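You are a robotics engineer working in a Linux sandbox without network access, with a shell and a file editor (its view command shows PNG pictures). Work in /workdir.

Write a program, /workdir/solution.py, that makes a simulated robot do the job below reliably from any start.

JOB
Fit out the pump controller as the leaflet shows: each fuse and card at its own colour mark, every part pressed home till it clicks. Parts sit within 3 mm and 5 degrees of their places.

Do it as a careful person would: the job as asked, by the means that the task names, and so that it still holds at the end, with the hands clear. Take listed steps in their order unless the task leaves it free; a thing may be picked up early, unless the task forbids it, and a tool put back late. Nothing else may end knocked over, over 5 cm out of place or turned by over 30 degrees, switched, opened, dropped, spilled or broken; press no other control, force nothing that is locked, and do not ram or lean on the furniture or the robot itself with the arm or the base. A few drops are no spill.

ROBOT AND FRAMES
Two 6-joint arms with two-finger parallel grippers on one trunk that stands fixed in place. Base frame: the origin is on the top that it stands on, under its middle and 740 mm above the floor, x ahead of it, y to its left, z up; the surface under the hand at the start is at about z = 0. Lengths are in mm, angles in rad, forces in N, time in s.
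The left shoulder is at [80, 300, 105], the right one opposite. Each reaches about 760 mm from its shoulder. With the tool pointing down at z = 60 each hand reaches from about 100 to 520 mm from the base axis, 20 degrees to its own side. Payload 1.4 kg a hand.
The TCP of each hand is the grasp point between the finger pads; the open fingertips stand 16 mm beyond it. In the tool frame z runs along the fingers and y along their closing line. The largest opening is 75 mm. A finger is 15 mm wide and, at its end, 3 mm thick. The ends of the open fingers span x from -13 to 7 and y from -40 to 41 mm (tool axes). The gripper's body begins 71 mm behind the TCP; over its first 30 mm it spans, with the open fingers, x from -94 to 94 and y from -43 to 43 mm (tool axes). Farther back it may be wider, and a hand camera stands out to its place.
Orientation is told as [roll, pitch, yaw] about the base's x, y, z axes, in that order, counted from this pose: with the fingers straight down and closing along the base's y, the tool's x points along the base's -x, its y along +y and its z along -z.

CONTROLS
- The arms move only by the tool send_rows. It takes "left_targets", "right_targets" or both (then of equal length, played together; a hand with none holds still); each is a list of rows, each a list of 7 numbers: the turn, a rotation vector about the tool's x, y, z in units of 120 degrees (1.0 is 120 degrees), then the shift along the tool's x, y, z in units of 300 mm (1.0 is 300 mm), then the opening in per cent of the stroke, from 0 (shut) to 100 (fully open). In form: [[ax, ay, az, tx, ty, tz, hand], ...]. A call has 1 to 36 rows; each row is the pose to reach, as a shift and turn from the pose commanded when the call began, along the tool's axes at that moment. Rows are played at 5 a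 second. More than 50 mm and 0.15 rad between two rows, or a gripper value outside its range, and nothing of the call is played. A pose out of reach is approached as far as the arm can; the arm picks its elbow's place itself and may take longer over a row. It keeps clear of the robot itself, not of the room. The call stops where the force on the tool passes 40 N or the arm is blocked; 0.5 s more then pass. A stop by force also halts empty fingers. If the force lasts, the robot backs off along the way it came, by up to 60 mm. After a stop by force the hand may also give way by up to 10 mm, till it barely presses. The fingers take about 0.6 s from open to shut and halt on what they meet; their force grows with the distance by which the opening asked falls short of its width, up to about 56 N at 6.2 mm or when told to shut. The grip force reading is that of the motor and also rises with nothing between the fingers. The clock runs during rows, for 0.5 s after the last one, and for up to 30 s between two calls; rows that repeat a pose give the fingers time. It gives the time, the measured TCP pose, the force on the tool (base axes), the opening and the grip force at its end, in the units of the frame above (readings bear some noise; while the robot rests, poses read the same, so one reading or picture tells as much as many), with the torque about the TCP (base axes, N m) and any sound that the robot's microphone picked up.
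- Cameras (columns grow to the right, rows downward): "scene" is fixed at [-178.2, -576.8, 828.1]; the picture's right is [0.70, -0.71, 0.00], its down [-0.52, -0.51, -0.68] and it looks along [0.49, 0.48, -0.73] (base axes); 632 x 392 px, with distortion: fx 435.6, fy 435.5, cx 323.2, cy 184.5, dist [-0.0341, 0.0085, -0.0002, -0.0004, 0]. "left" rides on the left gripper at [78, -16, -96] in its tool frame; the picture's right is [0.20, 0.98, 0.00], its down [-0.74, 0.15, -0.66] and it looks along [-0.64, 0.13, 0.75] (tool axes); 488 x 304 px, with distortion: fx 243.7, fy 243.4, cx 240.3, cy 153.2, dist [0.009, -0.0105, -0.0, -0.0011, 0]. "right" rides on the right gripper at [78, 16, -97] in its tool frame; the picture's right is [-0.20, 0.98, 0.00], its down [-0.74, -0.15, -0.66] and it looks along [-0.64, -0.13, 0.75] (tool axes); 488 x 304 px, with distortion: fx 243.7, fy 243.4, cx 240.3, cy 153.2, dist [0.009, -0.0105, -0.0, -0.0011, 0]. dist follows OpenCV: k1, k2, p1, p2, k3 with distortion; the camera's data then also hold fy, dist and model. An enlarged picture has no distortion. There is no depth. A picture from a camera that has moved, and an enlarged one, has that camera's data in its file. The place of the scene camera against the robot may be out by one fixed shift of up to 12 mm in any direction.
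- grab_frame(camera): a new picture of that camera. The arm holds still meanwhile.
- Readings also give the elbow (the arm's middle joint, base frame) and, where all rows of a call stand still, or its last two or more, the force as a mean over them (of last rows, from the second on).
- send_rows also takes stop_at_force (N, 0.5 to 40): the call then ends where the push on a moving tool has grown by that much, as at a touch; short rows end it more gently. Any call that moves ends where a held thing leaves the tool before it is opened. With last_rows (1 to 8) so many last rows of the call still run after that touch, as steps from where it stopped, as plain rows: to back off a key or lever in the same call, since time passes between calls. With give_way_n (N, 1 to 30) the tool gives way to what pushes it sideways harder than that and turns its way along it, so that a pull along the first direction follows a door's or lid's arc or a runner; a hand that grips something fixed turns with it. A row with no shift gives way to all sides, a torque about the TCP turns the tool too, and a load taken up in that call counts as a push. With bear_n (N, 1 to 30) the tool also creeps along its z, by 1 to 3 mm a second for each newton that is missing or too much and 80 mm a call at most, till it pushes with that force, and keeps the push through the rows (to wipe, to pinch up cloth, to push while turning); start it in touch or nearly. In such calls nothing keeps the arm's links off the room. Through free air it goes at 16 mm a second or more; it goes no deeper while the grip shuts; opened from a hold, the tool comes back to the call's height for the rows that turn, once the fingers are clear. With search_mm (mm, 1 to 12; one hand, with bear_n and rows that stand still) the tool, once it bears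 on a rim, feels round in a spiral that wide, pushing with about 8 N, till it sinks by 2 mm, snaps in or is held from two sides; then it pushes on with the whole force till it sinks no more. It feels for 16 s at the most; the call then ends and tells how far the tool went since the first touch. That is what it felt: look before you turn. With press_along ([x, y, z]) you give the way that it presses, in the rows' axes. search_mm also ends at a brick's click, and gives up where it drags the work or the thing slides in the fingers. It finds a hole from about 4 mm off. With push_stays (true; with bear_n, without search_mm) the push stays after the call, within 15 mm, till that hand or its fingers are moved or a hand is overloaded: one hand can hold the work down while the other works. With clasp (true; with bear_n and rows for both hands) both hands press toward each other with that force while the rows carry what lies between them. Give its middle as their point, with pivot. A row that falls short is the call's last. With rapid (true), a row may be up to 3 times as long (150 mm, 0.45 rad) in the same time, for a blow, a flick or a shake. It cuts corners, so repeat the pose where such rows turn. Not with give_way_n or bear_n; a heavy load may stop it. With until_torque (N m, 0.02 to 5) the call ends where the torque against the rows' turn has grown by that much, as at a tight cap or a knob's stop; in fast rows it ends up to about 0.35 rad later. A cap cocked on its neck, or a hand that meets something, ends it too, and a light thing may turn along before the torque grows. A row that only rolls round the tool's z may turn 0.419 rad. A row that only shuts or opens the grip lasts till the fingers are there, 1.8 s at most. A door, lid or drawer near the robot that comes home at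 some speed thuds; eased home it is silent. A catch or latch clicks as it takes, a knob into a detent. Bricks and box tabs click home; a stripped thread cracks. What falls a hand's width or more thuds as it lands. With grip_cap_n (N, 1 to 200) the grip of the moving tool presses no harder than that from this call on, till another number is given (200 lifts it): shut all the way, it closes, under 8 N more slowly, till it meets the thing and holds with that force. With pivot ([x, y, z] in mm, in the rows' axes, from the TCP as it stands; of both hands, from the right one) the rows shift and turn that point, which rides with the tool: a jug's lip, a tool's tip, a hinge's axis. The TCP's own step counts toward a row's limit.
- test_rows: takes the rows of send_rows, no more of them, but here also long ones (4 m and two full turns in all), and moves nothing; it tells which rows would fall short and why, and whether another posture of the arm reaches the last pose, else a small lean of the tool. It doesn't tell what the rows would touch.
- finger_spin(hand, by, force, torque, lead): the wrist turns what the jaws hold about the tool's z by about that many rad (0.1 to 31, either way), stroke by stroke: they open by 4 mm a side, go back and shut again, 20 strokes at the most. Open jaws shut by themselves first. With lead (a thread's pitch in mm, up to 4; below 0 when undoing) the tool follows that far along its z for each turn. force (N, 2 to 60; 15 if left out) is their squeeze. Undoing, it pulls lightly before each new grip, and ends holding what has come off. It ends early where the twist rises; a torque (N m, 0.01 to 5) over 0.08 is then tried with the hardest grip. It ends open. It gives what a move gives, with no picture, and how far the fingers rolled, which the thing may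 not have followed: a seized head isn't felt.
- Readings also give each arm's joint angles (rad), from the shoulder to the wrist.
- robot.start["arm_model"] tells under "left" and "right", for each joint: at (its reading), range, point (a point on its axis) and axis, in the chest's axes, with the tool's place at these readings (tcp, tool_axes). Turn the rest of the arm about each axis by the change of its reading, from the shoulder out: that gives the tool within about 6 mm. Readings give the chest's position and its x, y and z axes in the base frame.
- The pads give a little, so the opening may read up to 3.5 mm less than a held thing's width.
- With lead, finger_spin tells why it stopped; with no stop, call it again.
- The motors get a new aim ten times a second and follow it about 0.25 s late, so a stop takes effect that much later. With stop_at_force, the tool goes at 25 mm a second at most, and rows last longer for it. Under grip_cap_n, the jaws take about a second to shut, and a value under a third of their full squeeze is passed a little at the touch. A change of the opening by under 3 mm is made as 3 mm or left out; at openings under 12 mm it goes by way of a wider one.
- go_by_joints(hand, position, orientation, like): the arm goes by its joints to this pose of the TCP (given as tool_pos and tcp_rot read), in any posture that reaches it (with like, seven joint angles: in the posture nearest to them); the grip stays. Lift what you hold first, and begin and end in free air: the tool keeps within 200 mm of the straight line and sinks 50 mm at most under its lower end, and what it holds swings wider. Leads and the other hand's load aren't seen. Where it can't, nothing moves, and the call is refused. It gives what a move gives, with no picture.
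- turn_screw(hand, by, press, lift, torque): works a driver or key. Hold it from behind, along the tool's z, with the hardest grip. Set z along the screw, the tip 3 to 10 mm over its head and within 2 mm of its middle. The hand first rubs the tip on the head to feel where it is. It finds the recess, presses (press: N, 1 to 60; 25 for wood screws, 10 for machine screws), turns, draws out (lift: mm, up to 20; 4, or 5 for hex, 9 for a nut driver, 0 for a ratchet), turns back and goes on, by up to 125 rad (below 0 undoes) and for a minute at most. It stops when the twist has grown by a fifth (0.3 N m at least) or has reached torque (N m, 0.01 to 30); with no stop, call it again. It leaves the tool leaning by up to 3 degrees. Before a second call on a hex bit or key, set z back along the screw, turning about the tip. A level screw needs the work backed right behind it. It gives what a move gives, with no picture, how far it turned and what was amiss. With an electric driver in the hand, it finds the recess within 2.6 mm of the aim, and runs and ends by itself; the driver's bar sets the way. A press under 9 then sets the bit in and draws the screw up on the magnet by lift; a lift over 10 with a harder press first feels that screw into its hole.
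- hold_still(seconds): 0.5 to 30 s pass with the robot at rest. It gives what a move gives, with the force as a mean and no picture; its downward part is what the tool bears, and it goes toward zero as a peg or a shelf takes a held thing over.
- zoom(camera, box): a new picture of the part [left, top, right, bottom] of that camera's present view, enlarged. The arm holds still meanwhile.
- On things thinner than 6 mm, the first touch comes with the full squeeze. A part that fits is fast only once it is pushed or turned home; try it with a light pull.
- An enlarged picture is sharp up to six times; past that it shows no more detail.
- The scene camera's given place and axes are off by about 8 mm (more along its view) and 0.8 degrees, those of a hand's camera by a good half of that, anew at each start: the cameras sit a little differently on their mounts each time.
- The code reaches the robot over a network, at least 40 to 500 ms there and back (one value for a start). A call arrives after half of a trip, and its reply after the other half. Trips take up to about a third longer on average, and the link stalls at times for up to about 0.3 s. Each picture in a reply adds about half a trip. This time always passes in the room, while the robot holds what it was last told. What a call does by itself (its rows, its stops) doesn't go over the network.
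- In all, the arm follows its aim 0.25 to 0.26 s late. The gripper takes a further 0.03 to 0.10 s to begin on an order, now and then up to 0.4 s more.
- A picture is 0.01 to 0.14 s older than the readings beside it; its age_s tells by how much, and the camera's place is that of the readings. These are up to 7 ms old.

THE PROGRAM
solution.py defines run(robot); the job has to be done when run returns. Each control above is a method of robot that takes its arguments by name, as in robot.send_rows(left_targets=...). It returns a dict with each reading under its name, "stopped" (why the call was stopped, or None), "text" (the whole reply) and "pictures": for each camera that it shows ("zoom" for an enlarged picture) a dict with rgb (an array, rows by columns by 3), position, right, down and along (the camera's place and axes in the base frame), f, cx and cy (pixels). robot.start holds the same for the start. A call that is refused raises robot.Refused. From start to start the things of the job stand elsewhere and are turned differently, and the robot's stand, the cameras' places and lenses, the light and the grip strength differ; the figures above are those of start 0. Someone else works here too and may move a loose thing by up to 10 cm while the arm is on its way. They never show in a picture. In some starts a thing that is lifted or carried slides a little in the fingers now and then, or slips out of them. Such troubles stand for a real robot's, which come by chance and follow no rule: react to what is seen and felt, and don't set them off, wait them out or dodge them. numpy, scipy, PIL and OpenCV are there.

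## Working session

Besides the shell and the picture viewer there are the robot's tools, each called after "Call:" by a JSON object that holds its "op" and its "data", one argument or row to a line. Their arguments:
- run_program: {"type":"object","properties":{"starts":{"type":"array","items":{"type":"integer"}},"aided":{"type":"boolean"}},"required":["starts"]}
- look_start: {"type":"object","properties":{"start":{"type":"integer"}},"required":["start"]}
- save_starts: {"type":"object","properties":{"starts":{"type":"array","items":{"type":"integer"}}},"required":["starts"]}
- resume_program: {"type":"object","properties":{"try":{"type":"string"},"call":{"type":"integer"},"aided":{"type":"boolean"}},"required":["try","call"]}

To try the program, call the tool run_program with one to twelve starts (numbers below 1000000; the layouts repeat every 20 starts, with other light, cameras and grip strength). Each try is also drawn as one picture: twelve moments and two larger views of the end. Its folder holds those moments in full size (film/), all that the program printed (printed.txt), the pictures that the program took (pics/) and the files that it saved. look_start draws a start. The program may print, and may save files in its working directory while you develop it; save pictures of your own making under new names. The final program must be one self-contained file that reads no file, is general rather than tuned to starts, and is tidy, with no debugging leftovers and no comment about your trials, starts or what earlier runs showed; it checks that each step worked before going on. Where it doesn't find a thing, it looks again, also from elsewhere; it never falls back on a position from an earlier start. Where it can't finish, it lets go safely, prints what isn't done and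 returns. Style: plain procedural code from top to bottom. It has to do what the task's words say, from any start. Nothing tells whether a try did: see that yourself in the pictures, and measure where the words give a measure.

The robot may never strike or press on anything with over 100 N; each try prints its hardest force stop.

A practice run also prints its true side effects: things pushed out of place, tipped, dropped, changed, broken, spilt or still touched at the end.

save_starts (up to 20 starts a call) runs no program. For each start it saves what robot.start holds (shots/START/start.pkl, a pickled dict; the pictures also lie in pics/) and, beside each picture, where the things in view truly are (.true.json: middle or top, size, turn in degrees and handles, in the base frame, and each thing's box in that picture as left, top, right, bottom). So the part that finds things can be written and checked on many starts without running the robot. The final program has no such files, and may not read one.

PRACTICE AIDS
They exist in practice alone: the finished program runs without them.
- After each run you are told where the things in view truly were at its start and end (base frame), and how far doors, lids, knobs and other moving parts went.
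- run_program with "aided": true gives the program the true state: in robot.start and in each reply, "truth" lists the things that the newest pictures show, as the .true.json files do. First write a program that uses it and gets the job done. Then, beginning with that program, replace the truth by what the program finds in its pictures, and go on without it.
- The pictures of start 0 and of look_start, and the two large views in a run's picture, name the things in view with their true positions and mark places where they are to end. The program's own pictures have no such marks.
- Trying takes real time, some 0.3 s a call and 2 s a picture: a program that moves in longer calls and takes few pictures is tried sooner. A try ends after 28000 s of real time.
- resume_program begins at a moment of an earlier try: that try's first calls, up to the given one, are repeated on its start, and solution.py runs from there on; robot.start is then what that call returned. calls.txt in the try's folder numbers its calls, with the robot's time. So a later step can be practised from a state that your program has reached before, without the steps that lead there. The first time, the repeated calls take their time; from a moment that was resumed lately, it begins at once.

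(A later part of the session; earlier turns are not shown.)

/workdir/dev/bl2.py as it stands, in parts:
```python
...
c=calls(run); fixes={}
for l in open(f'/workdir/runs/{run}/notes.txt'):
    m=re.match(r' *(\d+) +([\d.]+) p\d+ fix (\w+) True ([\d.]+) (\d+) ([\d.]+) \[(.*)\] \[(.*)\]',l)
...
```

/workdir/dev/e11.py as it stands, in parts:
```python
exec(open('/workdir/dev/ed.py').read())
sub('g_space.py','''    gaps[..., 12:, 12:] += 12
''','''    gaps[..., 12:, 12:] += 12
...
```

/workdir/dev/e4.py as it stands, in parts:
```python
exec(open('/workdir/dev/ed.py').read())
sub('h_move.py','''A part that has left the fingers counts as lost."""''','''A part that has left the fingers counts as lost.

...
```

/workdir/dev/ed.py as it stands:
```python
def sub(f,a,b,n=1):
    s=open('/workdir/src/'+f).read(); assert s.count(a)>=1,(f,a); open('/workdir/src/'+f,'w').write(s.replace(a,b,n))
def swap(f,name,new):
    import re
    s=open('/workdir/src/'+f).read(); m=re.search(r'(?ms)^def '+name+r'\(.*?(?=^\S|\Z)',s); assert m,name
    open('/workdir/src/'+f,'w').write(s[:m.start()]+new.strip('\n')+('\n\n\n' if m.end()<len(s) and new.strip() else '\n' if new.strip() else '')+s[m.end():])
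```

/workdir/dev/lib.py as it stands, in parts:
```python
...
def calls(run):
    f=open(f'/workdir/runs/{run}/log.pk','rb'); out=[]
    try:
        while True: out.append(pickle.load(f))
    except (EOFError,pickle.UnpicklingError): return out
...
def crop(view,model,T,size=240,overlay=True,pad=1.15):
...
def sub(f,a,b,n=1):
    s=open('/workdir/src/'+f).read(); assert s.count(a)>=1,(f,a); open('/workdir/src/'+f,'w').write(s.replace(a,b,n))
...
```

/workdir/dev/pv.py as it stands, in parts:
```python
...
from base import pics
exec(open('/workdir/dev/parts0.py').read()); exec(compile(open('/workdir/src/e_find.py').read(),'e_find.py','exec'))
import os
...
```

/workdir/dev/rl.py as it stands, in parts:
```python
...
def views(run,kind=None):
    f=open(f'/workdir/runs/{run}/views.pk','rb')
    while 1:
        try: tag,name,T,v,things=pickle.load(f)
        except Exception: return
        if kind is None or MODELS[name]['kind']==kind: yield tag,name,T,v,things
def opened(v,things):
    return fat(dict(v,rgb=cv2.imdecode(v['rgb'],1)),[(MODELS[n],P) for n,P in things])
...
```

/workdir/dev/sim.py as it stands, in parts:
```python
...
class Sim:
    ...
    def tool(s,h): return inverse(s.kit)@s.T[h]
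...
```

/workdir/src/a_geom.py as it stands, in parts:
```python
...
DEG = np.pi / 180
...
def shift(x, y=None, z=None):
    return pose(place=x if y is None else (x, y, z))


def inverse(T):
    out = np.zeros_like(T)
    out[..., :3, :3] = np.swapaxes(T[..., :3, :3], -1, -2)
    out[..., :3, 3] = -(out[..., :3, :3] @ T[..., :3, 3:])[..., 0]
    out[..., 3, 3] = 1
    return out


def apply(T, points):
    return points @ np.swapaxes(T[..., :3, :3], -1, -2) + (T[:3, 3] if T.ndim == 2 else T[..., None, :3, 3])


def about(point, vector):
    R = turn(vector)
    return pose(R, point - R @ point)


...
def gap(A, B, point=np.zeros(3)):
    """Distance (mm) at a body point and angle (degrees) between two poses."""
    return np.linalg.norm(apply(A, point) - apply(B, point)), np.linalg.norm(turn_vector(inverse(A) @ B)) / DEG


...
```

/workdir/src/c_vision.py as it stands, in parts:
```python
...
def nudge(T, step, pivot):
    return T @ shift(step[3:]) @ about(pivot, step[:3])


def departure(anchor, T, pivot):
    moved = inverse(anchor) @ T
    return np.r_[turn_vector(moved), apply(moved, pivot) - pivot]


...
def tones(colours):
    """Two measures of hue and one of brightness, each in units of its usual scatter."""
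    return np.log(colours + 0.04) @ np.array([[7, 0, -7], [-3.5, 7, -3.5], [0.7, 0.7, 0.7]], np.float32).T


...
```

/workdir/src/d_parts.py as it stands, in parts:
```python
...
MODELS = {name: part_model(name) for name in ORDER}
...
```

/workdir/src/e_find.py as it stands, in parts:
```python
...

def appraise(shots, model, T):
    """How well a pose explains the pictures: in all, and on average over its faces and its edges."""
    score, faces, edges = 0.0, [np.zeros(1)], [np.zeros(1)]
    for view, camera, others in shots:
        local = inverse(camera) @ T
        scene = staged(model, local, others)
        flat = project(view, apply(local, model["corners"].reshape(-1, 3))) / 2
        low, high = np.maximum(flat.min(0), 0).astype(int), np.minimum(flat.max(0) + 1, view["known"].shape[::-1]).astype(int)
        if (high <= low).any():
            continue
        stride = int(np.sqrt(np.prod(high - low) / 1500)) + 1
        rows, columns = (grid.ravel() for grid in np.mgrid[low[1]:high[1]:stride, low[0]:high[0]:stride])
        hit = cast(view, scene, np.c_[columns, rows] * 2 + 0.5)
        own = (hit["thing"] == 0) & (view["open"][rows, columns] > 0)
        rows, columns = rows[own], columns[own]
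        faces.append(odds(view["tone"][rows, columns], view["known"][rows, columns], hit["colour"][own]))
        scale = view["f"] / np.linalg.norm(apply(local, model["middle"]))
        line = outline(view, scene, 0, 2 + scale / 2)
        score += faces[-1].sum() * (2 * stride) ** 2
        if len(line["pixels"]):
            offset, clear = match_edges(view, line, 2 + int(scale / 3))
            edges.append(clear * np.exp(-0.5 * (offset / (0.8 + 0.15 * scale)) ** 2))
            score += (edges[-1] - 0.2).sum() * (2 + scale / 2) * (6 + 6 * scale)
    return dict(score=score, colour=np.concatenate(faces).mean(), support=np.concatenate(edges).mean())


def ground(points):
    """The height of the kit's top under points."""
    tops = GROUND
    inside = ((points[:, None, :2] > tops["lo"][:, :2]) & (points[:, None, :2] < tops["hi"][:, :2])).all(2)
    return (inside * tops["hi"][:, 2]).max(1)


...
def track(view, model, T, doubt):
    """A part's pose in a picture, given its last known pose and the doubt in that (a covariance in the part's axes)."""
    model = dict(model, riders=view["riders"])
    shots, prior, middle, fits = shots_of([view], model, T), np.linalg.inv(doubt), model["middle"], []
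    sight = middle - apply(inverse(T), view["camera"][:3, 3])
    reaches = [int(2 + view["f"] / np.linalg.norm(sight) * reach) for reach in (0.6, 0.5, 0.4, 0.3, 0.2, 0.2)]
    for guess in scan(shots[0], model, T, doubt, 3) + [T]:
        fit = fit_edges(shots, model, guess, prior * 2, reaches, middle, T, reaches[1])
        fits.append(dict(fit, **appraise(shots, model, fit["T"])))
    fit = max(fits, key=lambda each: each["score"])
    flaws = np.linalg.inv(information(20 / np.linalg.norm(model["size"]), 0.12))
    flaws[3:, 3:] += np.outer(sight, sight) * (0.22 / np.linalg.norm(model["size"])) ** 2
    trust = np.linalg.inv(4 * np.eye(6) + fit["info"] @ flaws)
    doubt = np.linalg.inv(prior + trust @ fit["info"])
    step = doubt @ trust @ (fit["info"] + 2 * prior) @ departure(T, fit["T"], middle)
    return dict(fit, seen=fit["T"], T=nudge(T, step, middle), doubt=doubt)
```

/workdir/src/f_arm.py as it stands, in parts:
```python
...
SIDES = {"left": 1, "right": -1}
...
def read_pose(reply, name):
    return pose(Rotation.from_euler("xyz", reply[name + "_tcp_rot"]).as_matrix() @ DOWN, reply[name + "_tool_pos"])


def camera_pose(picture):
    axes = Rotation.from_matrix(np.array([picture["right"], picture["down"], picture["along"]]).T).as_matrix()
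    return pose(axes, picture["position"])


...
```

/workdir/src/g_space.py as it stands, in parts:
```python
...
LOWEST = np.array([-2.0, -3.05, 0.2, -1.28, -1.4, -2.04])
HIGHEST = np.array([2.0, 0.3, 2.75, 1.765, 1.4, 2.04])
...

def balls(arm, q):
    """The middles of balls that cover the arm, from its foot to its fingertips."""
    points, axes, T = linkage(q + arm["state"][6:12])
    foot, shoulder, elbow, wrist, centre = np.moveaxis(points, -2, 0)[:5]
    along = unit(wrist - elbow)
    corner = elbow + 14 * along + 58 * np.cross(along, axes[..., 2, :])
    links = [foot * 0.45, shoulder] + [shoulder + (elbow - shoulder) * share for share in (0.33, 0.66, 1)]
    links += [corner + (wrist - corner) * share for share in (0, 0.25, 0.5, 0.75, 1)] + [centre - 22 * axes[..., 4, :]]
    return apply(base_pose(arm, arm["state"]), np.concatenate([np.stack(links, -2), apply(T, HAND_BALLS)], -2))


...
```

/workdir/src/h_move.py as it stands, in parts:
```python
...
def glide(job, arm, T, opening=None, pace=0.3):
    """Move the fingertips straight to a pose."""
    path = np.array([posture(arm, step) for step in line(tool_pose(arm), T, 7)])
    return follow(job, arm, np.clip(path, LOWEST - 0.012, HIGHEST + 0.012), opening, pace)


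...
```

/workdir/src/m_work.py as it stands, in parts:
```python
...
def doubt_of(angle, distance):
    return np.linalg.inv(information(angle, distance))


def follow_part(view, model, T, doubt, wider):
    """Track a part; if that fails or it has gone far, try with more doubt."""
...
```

```bash
cd /workdir/dev; cat rl.py | head -30; cat > r30.py <<'E'
exec(open('rl.py').read().split("if __name__")[0])
snap=lambda *a:None
ims=[]
for run,n,d in (('029_start130',222,(-30.54,-1.93,4.72)),('029_start134',234,(-30.37,-2.04,5.14)),('029_start139',239,(-32.72,-1.85,4.37))):
    for tag,name,T,v,things in views(run,'plug'):
        if v['n']!=n: continue
        view=opened(v,things); model=MODELS['plug']; m=model['middle']
        # tool axes from the camera
        s=calls(run)[0]; mount=inverse(read_pose(s,'right'))@camera_pose(s['pictures']['right']); tool=view['camera']@inverse(mount)
        R=(inverse(tool)@T)[:3,:3]
        c=apply(T,m); T0=shift(-tool[:3,:3]@np.array([d[1],0,d[2]]))@about(c,-d[0]*DEG*tool[:3,1])@T
        to_part=np.kron(np.eye(2),(inverse(tool)@T0)[:3,:3].T)
        for mm in (1.5,4):
            doubt=to_part@np.diag(np.square([1.2*DEG,3.5*mm*DEG,1.2*DEG,mm,0.5,mm]))@to_part.T
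            f=track(view,model,T0,doubt); print(run,mm,'score %.0f sup %.2f col %.2f n %d'%(f['score'],f['support'],f['colour'],f['count']),to_part.T@departure(T0,f['seen'],m)/([DEG]*3+[1]*3))
            ims.append(crop(view,model,f['seen'],300))
cv2.imwrite('/workdir/v/s.png',np.vstack([np.hstack(ims[0::2]),np.hstack(ims[1::2])])[...,::-1])
E
python r30.py
```

```text
exec(open('lib.py').read())
def views(run,kind=None):
    f=open(f'/workdir/runs/{run}/views.pk','rb')
    while 1:
        try: tag,name,T,v,things=pickle.load(f)
        except Exception: return
        if kind is None or MODELS[name]['kind']==kind: yield tag,name,T,v,things
def opened(v,things):
    return fat(dict(v,rgb=cv2.imdecode(v['rgb'],1)),[(MODELS[n],P) for n,P in things])
if __name__=='__main__':
    ims=[]
    for run in ('024_start53','024_start58','024_start59','024_start52'):
        k=0
        for tag,name,T,v,things in views(run,'relay'):
            loc=inverse(v['camera'])@T
            if unit(loc[:3,3])@loc[:3,2]<-0.85 and tag=='track' and min(np.linalg.norm(T[:3,3]-S[:3,3]) for S in seats('relay'))<1.5 and k<3:
                k+=1; rgb=cv2.imdecode(v['rgb'],1)
                g=np.arange(-15,15,.1); x,y=np.meshgrid(g,-g); P=np.stack([x,y,x*0+25.9],-1)
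                S=min(seats('relay'),key=lambda S:np.linalg.norm(T[:3,3]-S[:3,3]))
                im=cv2.remap(rgb,np.float32(project(v,apply(loc,P.reshape(-1,3))).reshape(300,300,2)),None,cv2.INTER_CUBIC)
                im=np.uint8(255*(im/255)**.6)
                for a in (-12.65,12.65): cv2.line(im,(int(150+a*10),0),(int(150+a*10),8),(255,255,0)); cv2.line(im,(0,int(150+a*10)),(8,int(150+a*10)),(255,255,0))
                for a in range(-10,11,5): cv2.line(im,(150+a*10,292),(150+a*10,299),(255,0,0)); cv2.line(im,(292,150+a*10),(299,150+a*10),(255,0,0))
                ims.append(im)
    while len(ims)%4: ims.append(ims[0]*0)
    cv2.imwrite('/workdir/v/s.png',np.vstack([np.hstack(ims[i:i+4]) for i in range(0,len(ims),4)])[...,::-1])
029_start130 1.5 score 206 sup 0.40 col -0.70 n 247 [ 0.04 -0.69  0.09  0.38  0.02 -0.68]
029_start130 4 score 2294 sup 0.40 col -0.25 n 120 [ -0.11 -30.18  -0.02  -2.06   0.     5.06]
029_start134 1.5 score -9609 sup 0.36 col -1.23 n 235 [ 0.44  0.36  0.17  0.29 -0.09 -0.18]
029_start134 4 score -4623 sup 0.40 col -0.87 n 117 [ -0.05 -30.29  -0.05  -2.11  -0.01   5.28]
029_start139 1.5 score 9177 sup 0.38 col -0.09 n 245 [ 0.41 -0.22  0.1   0.73 -0.   -0.48]
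029_start139 4 score 12900 sup 0.41 col 0.59 n 124 [ -0.04 -32.8   -0.05  -1.88   0.01   4.39]
```

View /workdir/v/s.png

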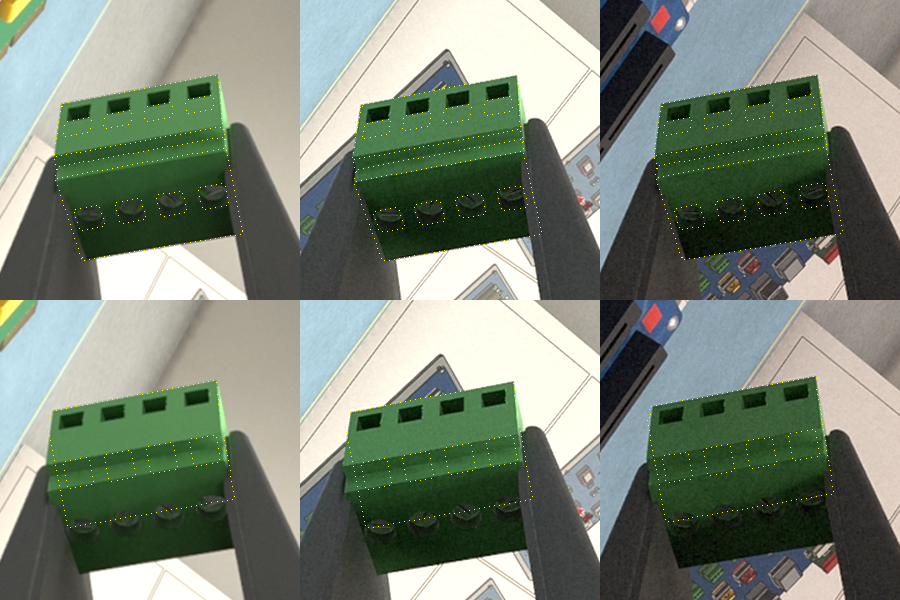

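```bash
cd /workdir/dev; cat > r31.py <<'E'
exec(open('rl.py').read().split("if __name__")[0])
import re,glob
snap=lambda *a:None
ims=[]
for run in sorted(os.path.basename(p) for p in glob.glob('/workdir/runs/02[4789]_*')):
    want={}
    for line in open(f'/workdir/runs/{run}/notes.txt'):
        if ' in hand ' in line:
            w=re.sub(r'[\[\]]',' ',line).split()
            d=np.array(w[8:14],float)
            if abs(d[1])>10 or np.linalg.norm(d[3:])>5: want[int(w[2][1:])]=d
    if not want or not os.path.exists(f'/workdir/runs/{run}/views.pk'): continue
    s=calls(run)[0]
    for tag,name,T,v,things in views(run):
        if v['n'] not in want or tag!='track': continue
        d=want.pop(v['n']); view=opened(v,things); model=MODELS[name]; m=model['middle']
        tools=[view['camera']@inverse(inverse(read_pose(s,h))@camera_pose(s['pictures'][h])) for h in SIDES]
        # the zoomed camera is turned; take the closing axis from the part
        riders=v['riders']; tool=T@riders[0][1] if riders else tools[0]
        c=apply(T,m); T0=shift(-tool[:3,:3]@np.array([d[3],0,d[5]]))@about(c,-d[1]*DEG*tool[:3,1])@T
        to_part=np.kron(np.eye(2),(inverse(tool)@T0)[:3,:3].T); F=[]
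        for mm in (1.2,4):
            doubt=to_part@np.diag(np.square([1.2*DEG,3.5*mm*DEG,1.2*DEG,mm,0.5,mm]))@to_part.T
            F.append(track(view,model,T0,doubt))
        a,b=F; g=gap(a['seen'],b['seen'],m)
        print(len(ims)//2,run[-3:],v['n'],name,d[[1,3,5]],'| gap %.1f %.1f | %.0f %.0f | sup %.2f %.2f col %.2f %.2f n %d %d | better %.2f'%(*g,a['score'],b['score'],a['support'],b['support'],a['colour'],b['colour'],a['count'],b['count'],b['support']-a['support']+(b['colour']-a['colour'])/10),flush=True)
        if g[1]>8 or g[0]>3:
            for f in F:
                im=crop(view,model,f['seen'],200).copy(); cv2.putText(im,'%s %d'%(run[-3:],v['n']),(2,14),0,.45,(255,0,255),1); ims.append(im)
while len(ims)%6: ims.append(ims[0]*0)
cv2.imwrite('/workdir/v/s.png',np.vstack([np.hstack(ims[i:i+6]) for i in range(0,len(ims),6)])[...,::-1])
E
python r31.py
```

```text
0 t54 161 blue fuse [-19.17   0.48  -1.39] | gap 1.7 15.2 | -8566 -4493 | sup 0.27 0.39 col -0.93 -1.02 n 222 223 | better 0.11
1 t55 288 relay [-0.53 -4.99  3.65] | gap 0.9 0.7 | 57464 57772 | sup 0.51 0.53 col 2.15 2.16 n 355 354 | better 0.01
1 t57 241 converter [-32.43   3.98  -8.97] | gap 9.5 32.3 | -2542 14404 | sup 0.20 0.44 col -0.10 -0.07 n 374 430 | better 0.24
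2 t57 247 converter [24.05 -7.68 12.84] | gap 12.9 31.3 | 42490 49154 | sup 0.37 0.52 col 1.59 1.99 n 401 266 | better 0.20
3 t57 262 converter [16.67  0.25 -1.71] | gap 2.5 3.5 | 41044 43345 | sup 0.47 0.51 col 1.44 1.47 n 276 281 | better 0.04
3 t57 757 white card [-0.85  1.83 -5.09] | gap 3.3 1.1 | 5062 5084 | sup 0.54 0.55 col 0.12 0.09 n 164 165 | better 0.00
4 t58 192 plug [-30.66  -3.09   4.92] | gap 5.7 29.7 | -15011 -2256 | sup 0.21 0.41 col -1.03 -0.66 n 239 115 | better 0.23
5 t58 206 plug [-29.33  -2.42   5.22] | gap 5.8 26.1 | -2638 9685 | sup 0.22 0.44 col -0.23 0.30 n 230 115 | better 0.28
6 t58 243 plug [-20.12   1.63   3.21] | gap 2.6 9.9 | 53269 64490 | sup 0.37 0.52 col 2.24 2.78 n 165 154 | better 0.20
7 121 75 processor [ 5.88  0.45 17.98] | gap 16.1 14.1 | 22716 38948 | sup 0.32 0.55 col 0.79 1.33 n 565 582 | better 0.28
8 121 167 yellow fuse [-24.77   2.79  -3.78] | gap 4.7 27.5 | -2662 1208 | sup 0.26 0.66 col -2.03 -2.02 n 56 40 | better 0.41
9 121 314 white card [-1.    0.49  5.08] | gap 1.0 0.2 | 31829 32454 | sup 0.46 0.47 col 1.26 1.28 n 396 395 | better 0.00
9 122 77 processor [11.52  1.31  5.14] | gap 0.2 0.1 | 54004 53763 | sup 0.63 0.62 col 2.26 2.28 n 491 490 | better -0.00
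9 126 68 converter [11.09 -0.22  0.68] | gap 1.3 0.7 | 13013 12807 | sup 0.40 0.40 col 0.57 0.62 n 248 237 | better 0.00
9 126 70 converter [-15.09  -2.12   3.46] | gap 3.1 0.6 | 21022 21515 | sup 0.51 0.53 col 0.34 0.37 n 292 279 | better 0.02
10 127 163 green fuse [-15.63  -2.57  -2.35] | gap 1.8 17.0 | 8455 8701 | sup 0.69 0.72 col 0.75 0.78 n 53 52 | better 0.04
11 130 58 converter [-0.05  3.79 -4.33] | gap 3.8 1.3 | 8597 12408 | sup 0.49 0.58 col -0.24 -0.22 n 267 260 | better 0.09
12 130 222 plug [-30.54  -1.93   4.72] | gap 5.4 26.3 | -11045 2229 | sup 0.20 0.39 col -0.72 -0.25 n 250 120 | better 0.24
13 132 155 green fuse [15.59  1.75 -0.13] | gap 1.9 16.0 | 2940 4490 | sup 0.38 0.47 col 0.40 0.37 n 50 57 | better 0.09
14 134 234 plug [-30.37  -2.04   5.14] | gap 5.5 29.2 | -16777 -4695 | sup 0.23 0.40 col -1.23 -0.88 n 251 117 | better 0.21
15 134 243 plug [-36.45   1.01  -1.74] | gap 2.5 36.2 | 33322 42201 | sup 0.20 0.41 col 2.70 1.90 n 138 155 | better 0.13
16 134 291 plug [-13.26  -0.34  -0.01] | gap 3.2 10.1 | 15131 11426 | sup 0.36 0.30 col 0.96 0.75 n 217 228 | better -0.07
17 134 293 plug [11.62  0.61 -1.17] | gap 0.8 11.0 | 49529 40576 | sup 0.41 0.31 col 2.61 2.56 n 240 228 | better -0.11
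18 135 140 blue fuse [-15.29  -0.27  -2.81] | gap 2.2 11.9 | 5666 6664 | sup 0.61 0.57 col 0.77 0.81 n 37 52 | better -0.04
19 137 74 converter [ 2.27 -3.95  4.63] | gap 2.7 2.2 | 17322 21443 | sup 0.38 0.45 col 0.44 0.46 n 294 330 | better 0.07
19 137 324 red card [-0.81  2.22 -6.31] | gap 7.3 2.0 | 19936 21890 | sup 0.37 0.50 col 2.62 2.53 n 140 140 | better 0.12
20 139 239 plug [-32.72  -1.85   4.37] | gap 4.8 28.7 | -942 12750 | sup 0.23 0.41 col -0.16 0.59 n 257 124 | better 0.26
```

View /workdir/v/s.png

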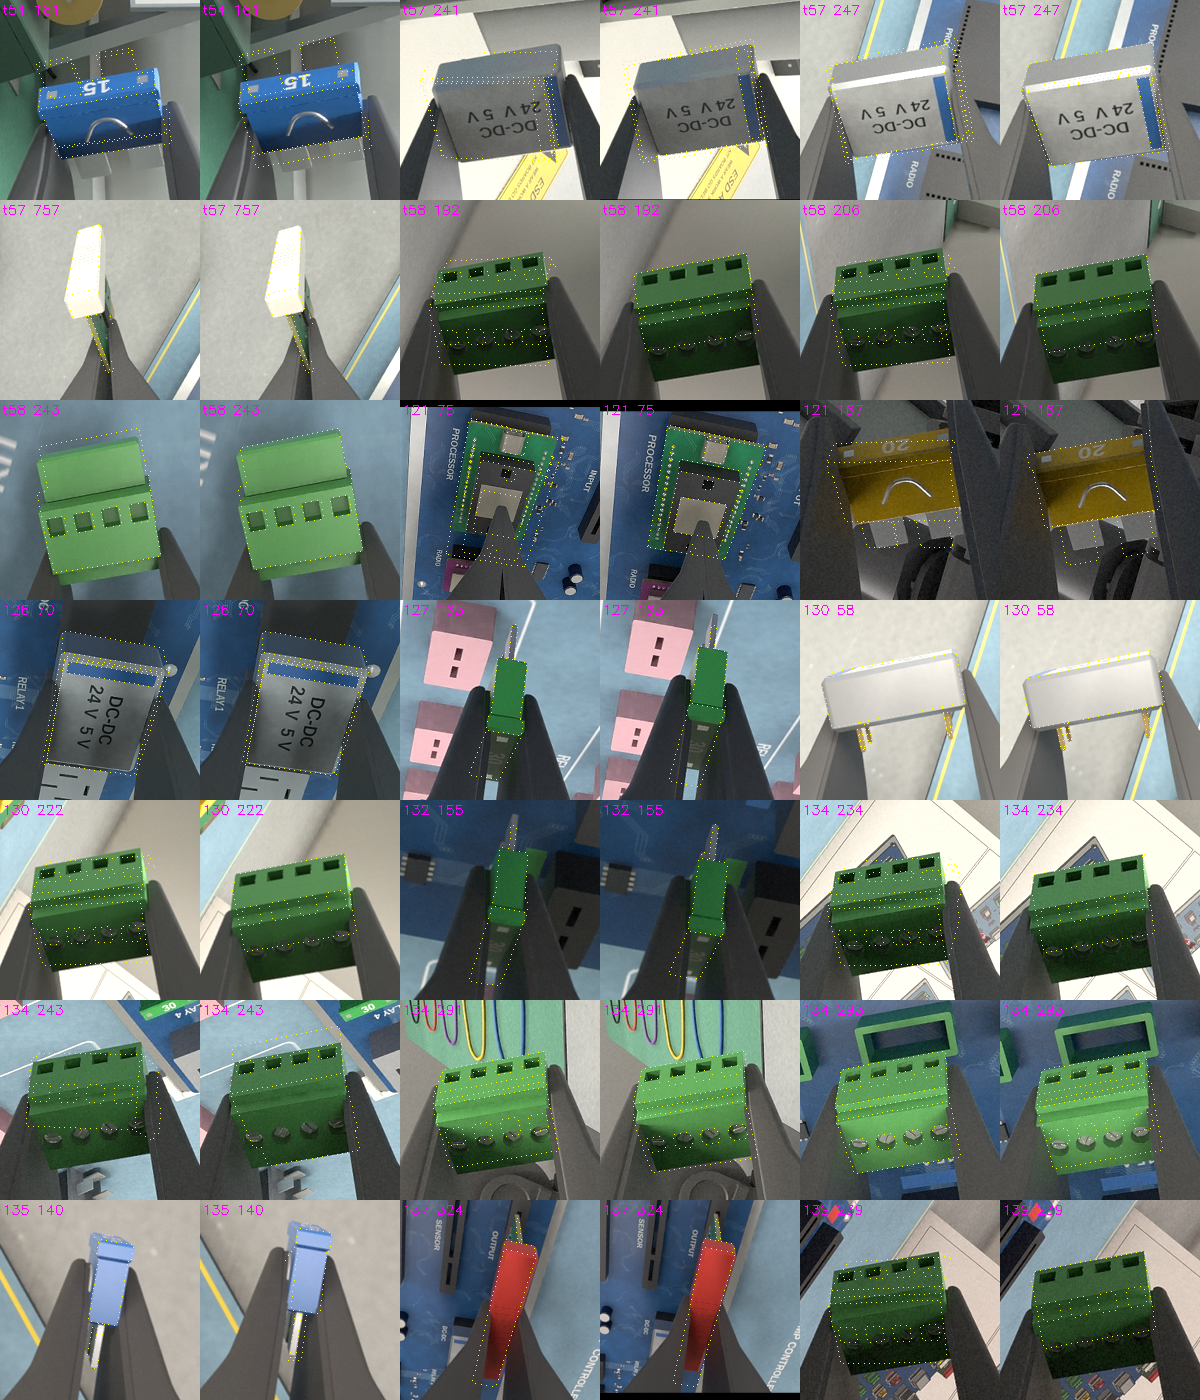

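```bash
cd /workdir/dev; cat > r32.py <<'E'
exec(open('rl.py').read().split("if __name__")[0])
import re,glob,inspect
snap=lambda *a:None
src=open('/workdir/src/e_find.py').read()
body=src[src.index('def appraise'):src.index('def ground')]
def variant(expr):
    exec(body.replace("score += faces[-1].sum() *","dark = view['tone'][rows, columns, 2]; score += (%s).sum() *"%expr),globals())
V={'A':'faces[-1]','B':'np.maximum(faces[-1], np.interp(dark,(-4.2,-3.2),(0,-3)))','C':'np.maximum(faces[-1], -0.7)'}
ims=[]
for run in sorted(os.path.basename(p) for p in glob.glob('/workdir/runs/02[4789]_*')):
    want={}
    for line in open(f'/workdir/runs/{run}/notes.txt'):
        if ' in hand ' in line:
            w=re.sub(r'[\[\]]',' ',line).split()
            d=np.array(w[8:14],float)
            if abs(d[1])>10 or np.linalg.norm(d[3:])>5: want[int(w[2][1:])]=d
    if not want or not os.path.exists(f'/workdir/runs/{run}/views.pk'): continue
    s=calls(run)[0]
    for tag,name,T,v,things in views(run):
        if v['n'] not in want or tag!='track': continue
        d=want.pop(v['n']); view=opened(v,things); model=MODELS[name]; m=model['middle']
        tools=[view['camera']@inverse(inverse(read_pose(s,h))@camera_pose(s['pictures'][h])) for h in SIDES]
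        tool=max(tools,key=lambda t:np.abs(t[:3,1]@T[:3,:3]).max())
        c=apply(T,m); T0=shift(-tool[:3,:3]@np.array([d[3],0,d[5]]))@about(c,-d[1]*DEG*tool[:3,1])@T
        to_part=np.kron(np.eye(2),(inverse(tool)@T0)[:3,:3].T)
        doubts=[to_part@np.diag(np.square([1.2*DEG,3.5*mm*DEG,1.2*DEG,mm,0.5,mm]))@to_part.T for mm in (1.3,4)]
        line='%s %d %s %s'%(run[-3:],v['n'],name,d[[1,3,5]]); F=[]
        for k,e in V.items():
            variant(e); f=follow_part(view,model,T0,*doubts); F.append(f)
            line+=' | %s %s s%.2f'%(k,(to_part.T@departure(T0,f['seen'],m)/([DEG]*3+[1]*3))[[1,3,5]].round(1),f['support'])
        print(line,flush=True)
        if max(gap(F[0]['seen'],f['seen'],m)[1] for f in F)>5:
            for f in F:
                im=crop(view,model,f['seen'],200).copy(); cv2.putText(im,'%s %d'%(run[-3:],v['n']),(2,14),0,.45,(255,0,255),1); ims.append(im)
while len(ims)%6: ims.append(ims[0]*0)
cv2.imwrite('/workdir/v/s.png',np.vstack([np.hstack(ims[i:i+6]) for i in range(0,len(ims),6)])[...,::-1])
print(tones(np.array([[.06,.2,.06],[.1,.3,.1],[.2,.2,.2],[.3,.3,.3]])))
E
python r32.py
```

```text
t54 161 blue fuse [-19.17   0.48  -1.39] | A [-19.3   0.4  -1.3] s0.39 | B [-19.3   0.4  -1.3] s0.39 | C [-19.3   0.4  -1.3] s0.39
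t55 288 relay [-0.53 -4.99  3.65] | A [-0.9 -5.   3.6] s0.53 | B [-0.9 -5.   3.6] s0.53 | C [-0.9 -5.   3.6] s0.53
t57 241 converter [-32.43   3.98  -8.97] | A [-32.7   3.9  -9. ] s0.44 | B [-32.7   3.9  -9. ] s0.44 | C [-32.7   3.9  -9. ] s0.44
t57 247 converter [24.05 -7.68 12.84] | A [24.1 -7.7 12.9] s0.53 | B [24.1 -7.7 12.9] s0.53 | C [24.1 -7.7 12.9] s0.53
t57 262 converter [16.67  0.25 -1.71] | A [16.7  0.3 -1.8] s0.51 | B [16.7  0.3 -1.8] s0.51 | C [16.7  0.3 -1.8] s0.51
t57 757 white card [-0.85  1.83 -5.09] | A [-1.3  1.5 -3.5] s0.54 | B [-1.3  1.5 -3.5] s0.54 | C [-1.3  1.5 -3.5] s0.54
t58 192 plug [-30.66  -3.09   4.92] | A [-30.6  -3.1   5. ] s0.41 | B [-1.2 -0.7 -0.7] s0.42 | C [-1.2 -0.7 -0.7] s0.42
t58 206 plug [-29.33  -2.42   5.22] | A [-29.3  -2.5   5.3] s0.44 | B [-0.9  0.3 -1.3] s0.41 | C [-0.9  0.3 -1.3] s0.41
t58 243 plug [-20.12   1.63   3.21] | A [-20.1   1.6   3.2] s0.52 | B [-20.1   1.6   3.2] s0.52 | C [-20.1   1.6   3.2] s0.52
121 75 processor [ 5.88  0.45 17.98] | A [ 6.1  0.6 17.8] s0.55 | B [ 6.1  0.6 17.8] s0.55 | C [ 6.1  0.6 17.8] s0.55
121 167 yellow fuse [-24.77   2.79  -3.78] | A [-24.9   2.7  -3.7] s0.66 | B [-24.9   2.7  -3.7] s0.66 | C [-24.9   2.7  -3.7] s0.66
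121 314 white card [-1.    0.49  5.08] | A [-3.9  4.1  0.4] s0.47 | B [-3.9  4.1  0.4] s0.47 | C [-3.9  4.1  0.4] s0.47
122 77 processor [11.52  1.31  5.14] | A [11.7  1.4  5. ] s0.62 | B [11.7  1.4  5. ] s0.62 | C [11.7  1.4  5. ] s0.62
126 68 converter [11.09 -0.22  0.68] | A [ 1.4 -0.8  2.5] s0.40 | B [ 1.4 -0.8  2.5] s0.40 | C [ 1.4 -0.8  2.5] s0.40
126 70 converter [-15.09  -2.12   3.46] | A [-15.1  -2.1   3.5] s0.53 | B [-15.1  -2.1   3.5] s0.53 | C [-15.1  -2.1   3.5] s0.53
127 163 green fuse [-15.63  -2.57  -2.35] | A [-15.7  -2.6  -2.3] s0.72 | B [-15.7  -2.6  -2.3] s0.72 | C [-15.7  -2.6  -2.3] s0.72
130 58 converter [-0.05  3.79 -4.33] | A [-1.9  3.6 -4.8] s0.56 | B [-1.9  3.6 -4.8] s0.56 | C [-1.9  3.6 -4.8] s0.56
130 222 plug [-30.54  -1.93   4.72] | A [-30.2  -2.1   5.1] s0.40 | B [-0.6  0.3 -0.6] s0.40 | C [-0.6  0.3 -0.6] s0.40
132 155 green fuse [15.59  1.75 -0.13] | A [15.5  1.8 -0.2] s0.47 | B [15.5  1.8 -0.2] s0.47 | C [15.5  1.8 -0.2] s0.47
134 234 plug [-30.37  -2.04   5.14] | A [-30.3  -2.1   5.3] s0.40 | B [ 0.1  0.4 -0.3] s0.37 | C [ 0.1  0.4 -0.3] s0.37
134 243 plug [-36.45   1.01  -1.74] | A [-36.4   1.1  -1.8] s0.42 | B [-36.4   1.1  -1.8] s0.42 | C [-36.4   1.1  -1.8] s0.42
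134 291 plug [-13.26  -0.34  -0.01] | A [-13.2  -0.3  -0. ] s0.35 | B [-13.2  -0.3  -0. ] s0.35 | C [-13.2  -0.3  -0. ] s0.35
134 293 plug [11.62  0.61 -1.17] | A [11.3  0.4 -0.9] s0.42 | B [11.3  0.4 -0.9] s0.42 | C [11.3  0.4 -0.9] s0.42
135 140 blue fuse [-15.29  -0.27  -2.81] | A [-11.5  -0.5  -1.5] s0.57 | B [-11.5  -0.5  -1.5] s0.57 | C [-11.5  -0.5  -1.5] s0.57
137 74 converter [ 2.27 -3.95  4.63] | A [ 4.8 -3.3  3.9] s0.43 | B [ 4.8 -3.3  3.9] s0.43 | C [ 4.8 -3.3  3.9] s0.43
137 324 red card [-0.81  2.22 -6.31] | A [-1.7  2.2 -7.3] s0.50 | B [-1.7  2.2 -7.3] s0.50 | C [-1.7  2.2 -7.3] s0.50
139 239 plug [-32.72  -1.85   4.37] | A [-32.8  -1.9   4.4] s0.41 | B [-0.7  0.9 -0.8] s0.38 | C [-0.7  0.9 -0.8] s0.38
[[ 0.    6.13 -4.22]
 [ 0.    6.21 -3.51]
 [-0.    0.   -3.  ]
 [ 0.   -0.   -2.27]]
```

View /workdir/v/s.png

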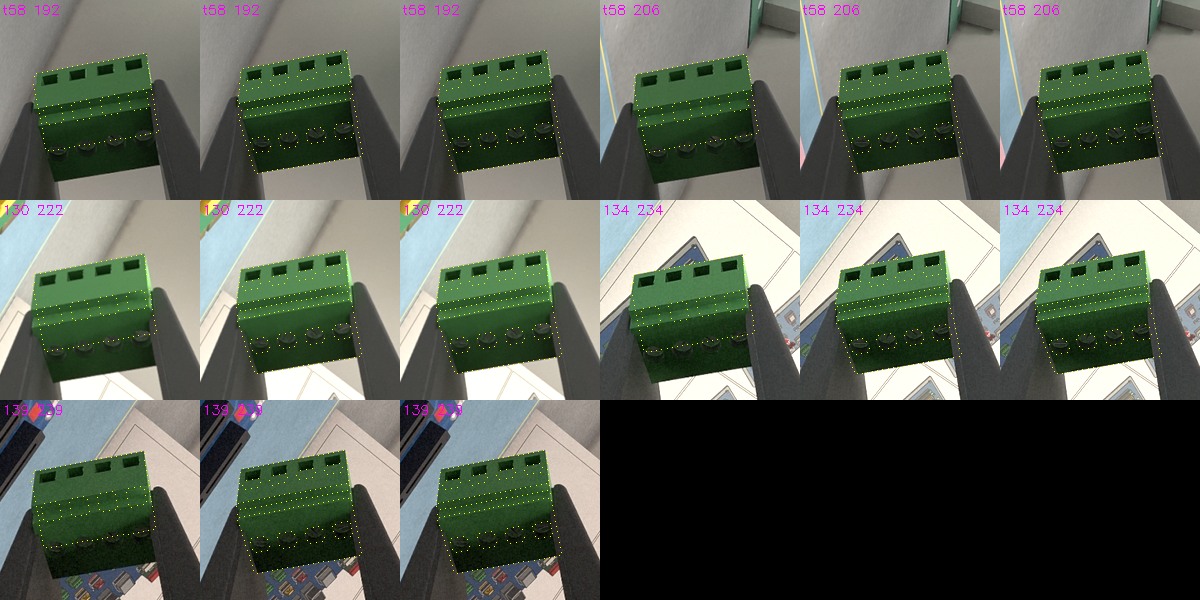

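```bash
cd /workdir/dev; cat > e12.py <<'E'
exec(open('/workdir/dev/ed.py').read())
sub('e_find.py','''def appraise(shots, model, T):
    """How well a pose explains the pictures: in all, and on average over its faces and its edges."""''','''def appraise(shots, model, T, lenient=False):
    """How well a pose explains the pictures: in all, and on average over its faces and its edges. Leniently, deep shade does not count."""''')
sub('e_find.py','''        score += faces[-1].sum() * (2 * stride) ** 2
''','''        least = np.interp(view["tone"][rows, columns, 2], (-4.2, -3.2), (0 if lenient else -3, -3))
        score += np.maximum(faces[-1], least).sum() * (2 * stride) ** 2
''')
sub('e_find.py','''fits.append(dict(fit, **appraise(shots, model, fit["T"])))''','''fits.append(dict(fit, **appraise(shots, model, fit["T"], lenient=True)))''')
sub('g_space.py','''def balls(arm, q):''','''def within_limits(q):
    """Postures drawn in to the joints' limits; an elbow that is too straight is bent so that the hand only falls short."""
    bend = np.maximum(LOWEST[2] - q[..., 2:3], 0) * (0, -0.49, 1, -0.51, 0, 0)
    return np.clip(q + bend, LOWEST - 0.012, HIGHEST + 0.012)


def balls(arm, q):''')
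sub('h_move.py','np.clip(path, LOWEST - 0.012, HIGHEST + 0.012)','within_limits(path)')
E
python e12.py; grep -n "np.clip(.*LOWEST" ../src/*.py
cat > r33.py <<'E'
exec(open('rl.py').read().split("if __name__")[0])
import glob
snap=lambda *a:None
_ap=appraise; rng=np.random.default_rng(int(sys.argv[1])); out=[]; ims=[]
for run in sorted(os.path.basename(p) for p in glob.glob('/workdir/runs/%s_*'%sys.argv[2])):
    for tag,name,T,v,things in views(run):
        if tag!='track' or rng.random()>0.1: continue
        view=opened(v,things); model=MODELS[name]; m=model['middle']
        T0=nudge(T,rng.normal(0,1,6)*([1.5*DEG]*3+[1.0]*3),m); F=[]
        for flag in (False,True):
            appraise=lambda s,mo,T,lenient=False: _ap(s,mo,T,lenient and flag)
            F.append(follow_part(view,model,T0,doubt_of(2,1.5),doubt_of(6,4)))
        g=[gap(T,f['seen'],m) for f in F]; d=gap(F[0]['seen'],F[1]['seen'],m); out.append(np.r_[g[0],g[1],d])
        if d[0]>0.8 or d[1]>2.5:
            print(run,v['n'],name,out[-1],flush=True)
            for f in F:
                im=crop(view,model,f['seen'],240).copy(); cv2.putText(im,'%s %d'%(run[-3:],v['n']),(2,14),0,.45,(255,0,255),1); ims.append(im)
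o=np.array(out); print(len(o),o.mean(0),np.percentile(o,95,0))
if ims:
    while len(ims)%4: ims.append(ims[0]*0)
    cv2.imwrite('/workdir/v/s%s.png'%sys.argv[1],np.vstack([np.hstack(ims[i:i+4]) for i in range(0,len(ims),4)])[...,::-1])
E
(timeout 550 python r33.py 1 028 > a.txt 2>&1 &) ; timeout 550 python r33.py 2 029 > b.txt 2>&1; sleep 5; cat a.txt b.txt
```

```text
../src/g_space.py:88:    return np.clip(q + bend, LOWEST - 0.012, HIGHEST + 0.012)
../src/g_space.py:175:    return np.clip(above, LOWEST, HIGHEST)
../src/l_plan.py:32:    q = np.clip(posture(arm, np.array([tools[ok], shift(0, 0, 65) @ tools[ok]])), LOWEST, HIGHEST)
143 [0.6  1.05 0.6  1.05 0.   0.  ] [1.9  2.89 1.9  2.89 0.   0.  ]
029_start134 255 plug [0.48 3.32 2.39 6.04 2.03 3.3 ]
152 [0.51 1.04 0.53 1.06 0.02 0.03] [1.55 3.35 1.59 3.42 0.   0.  ]
```

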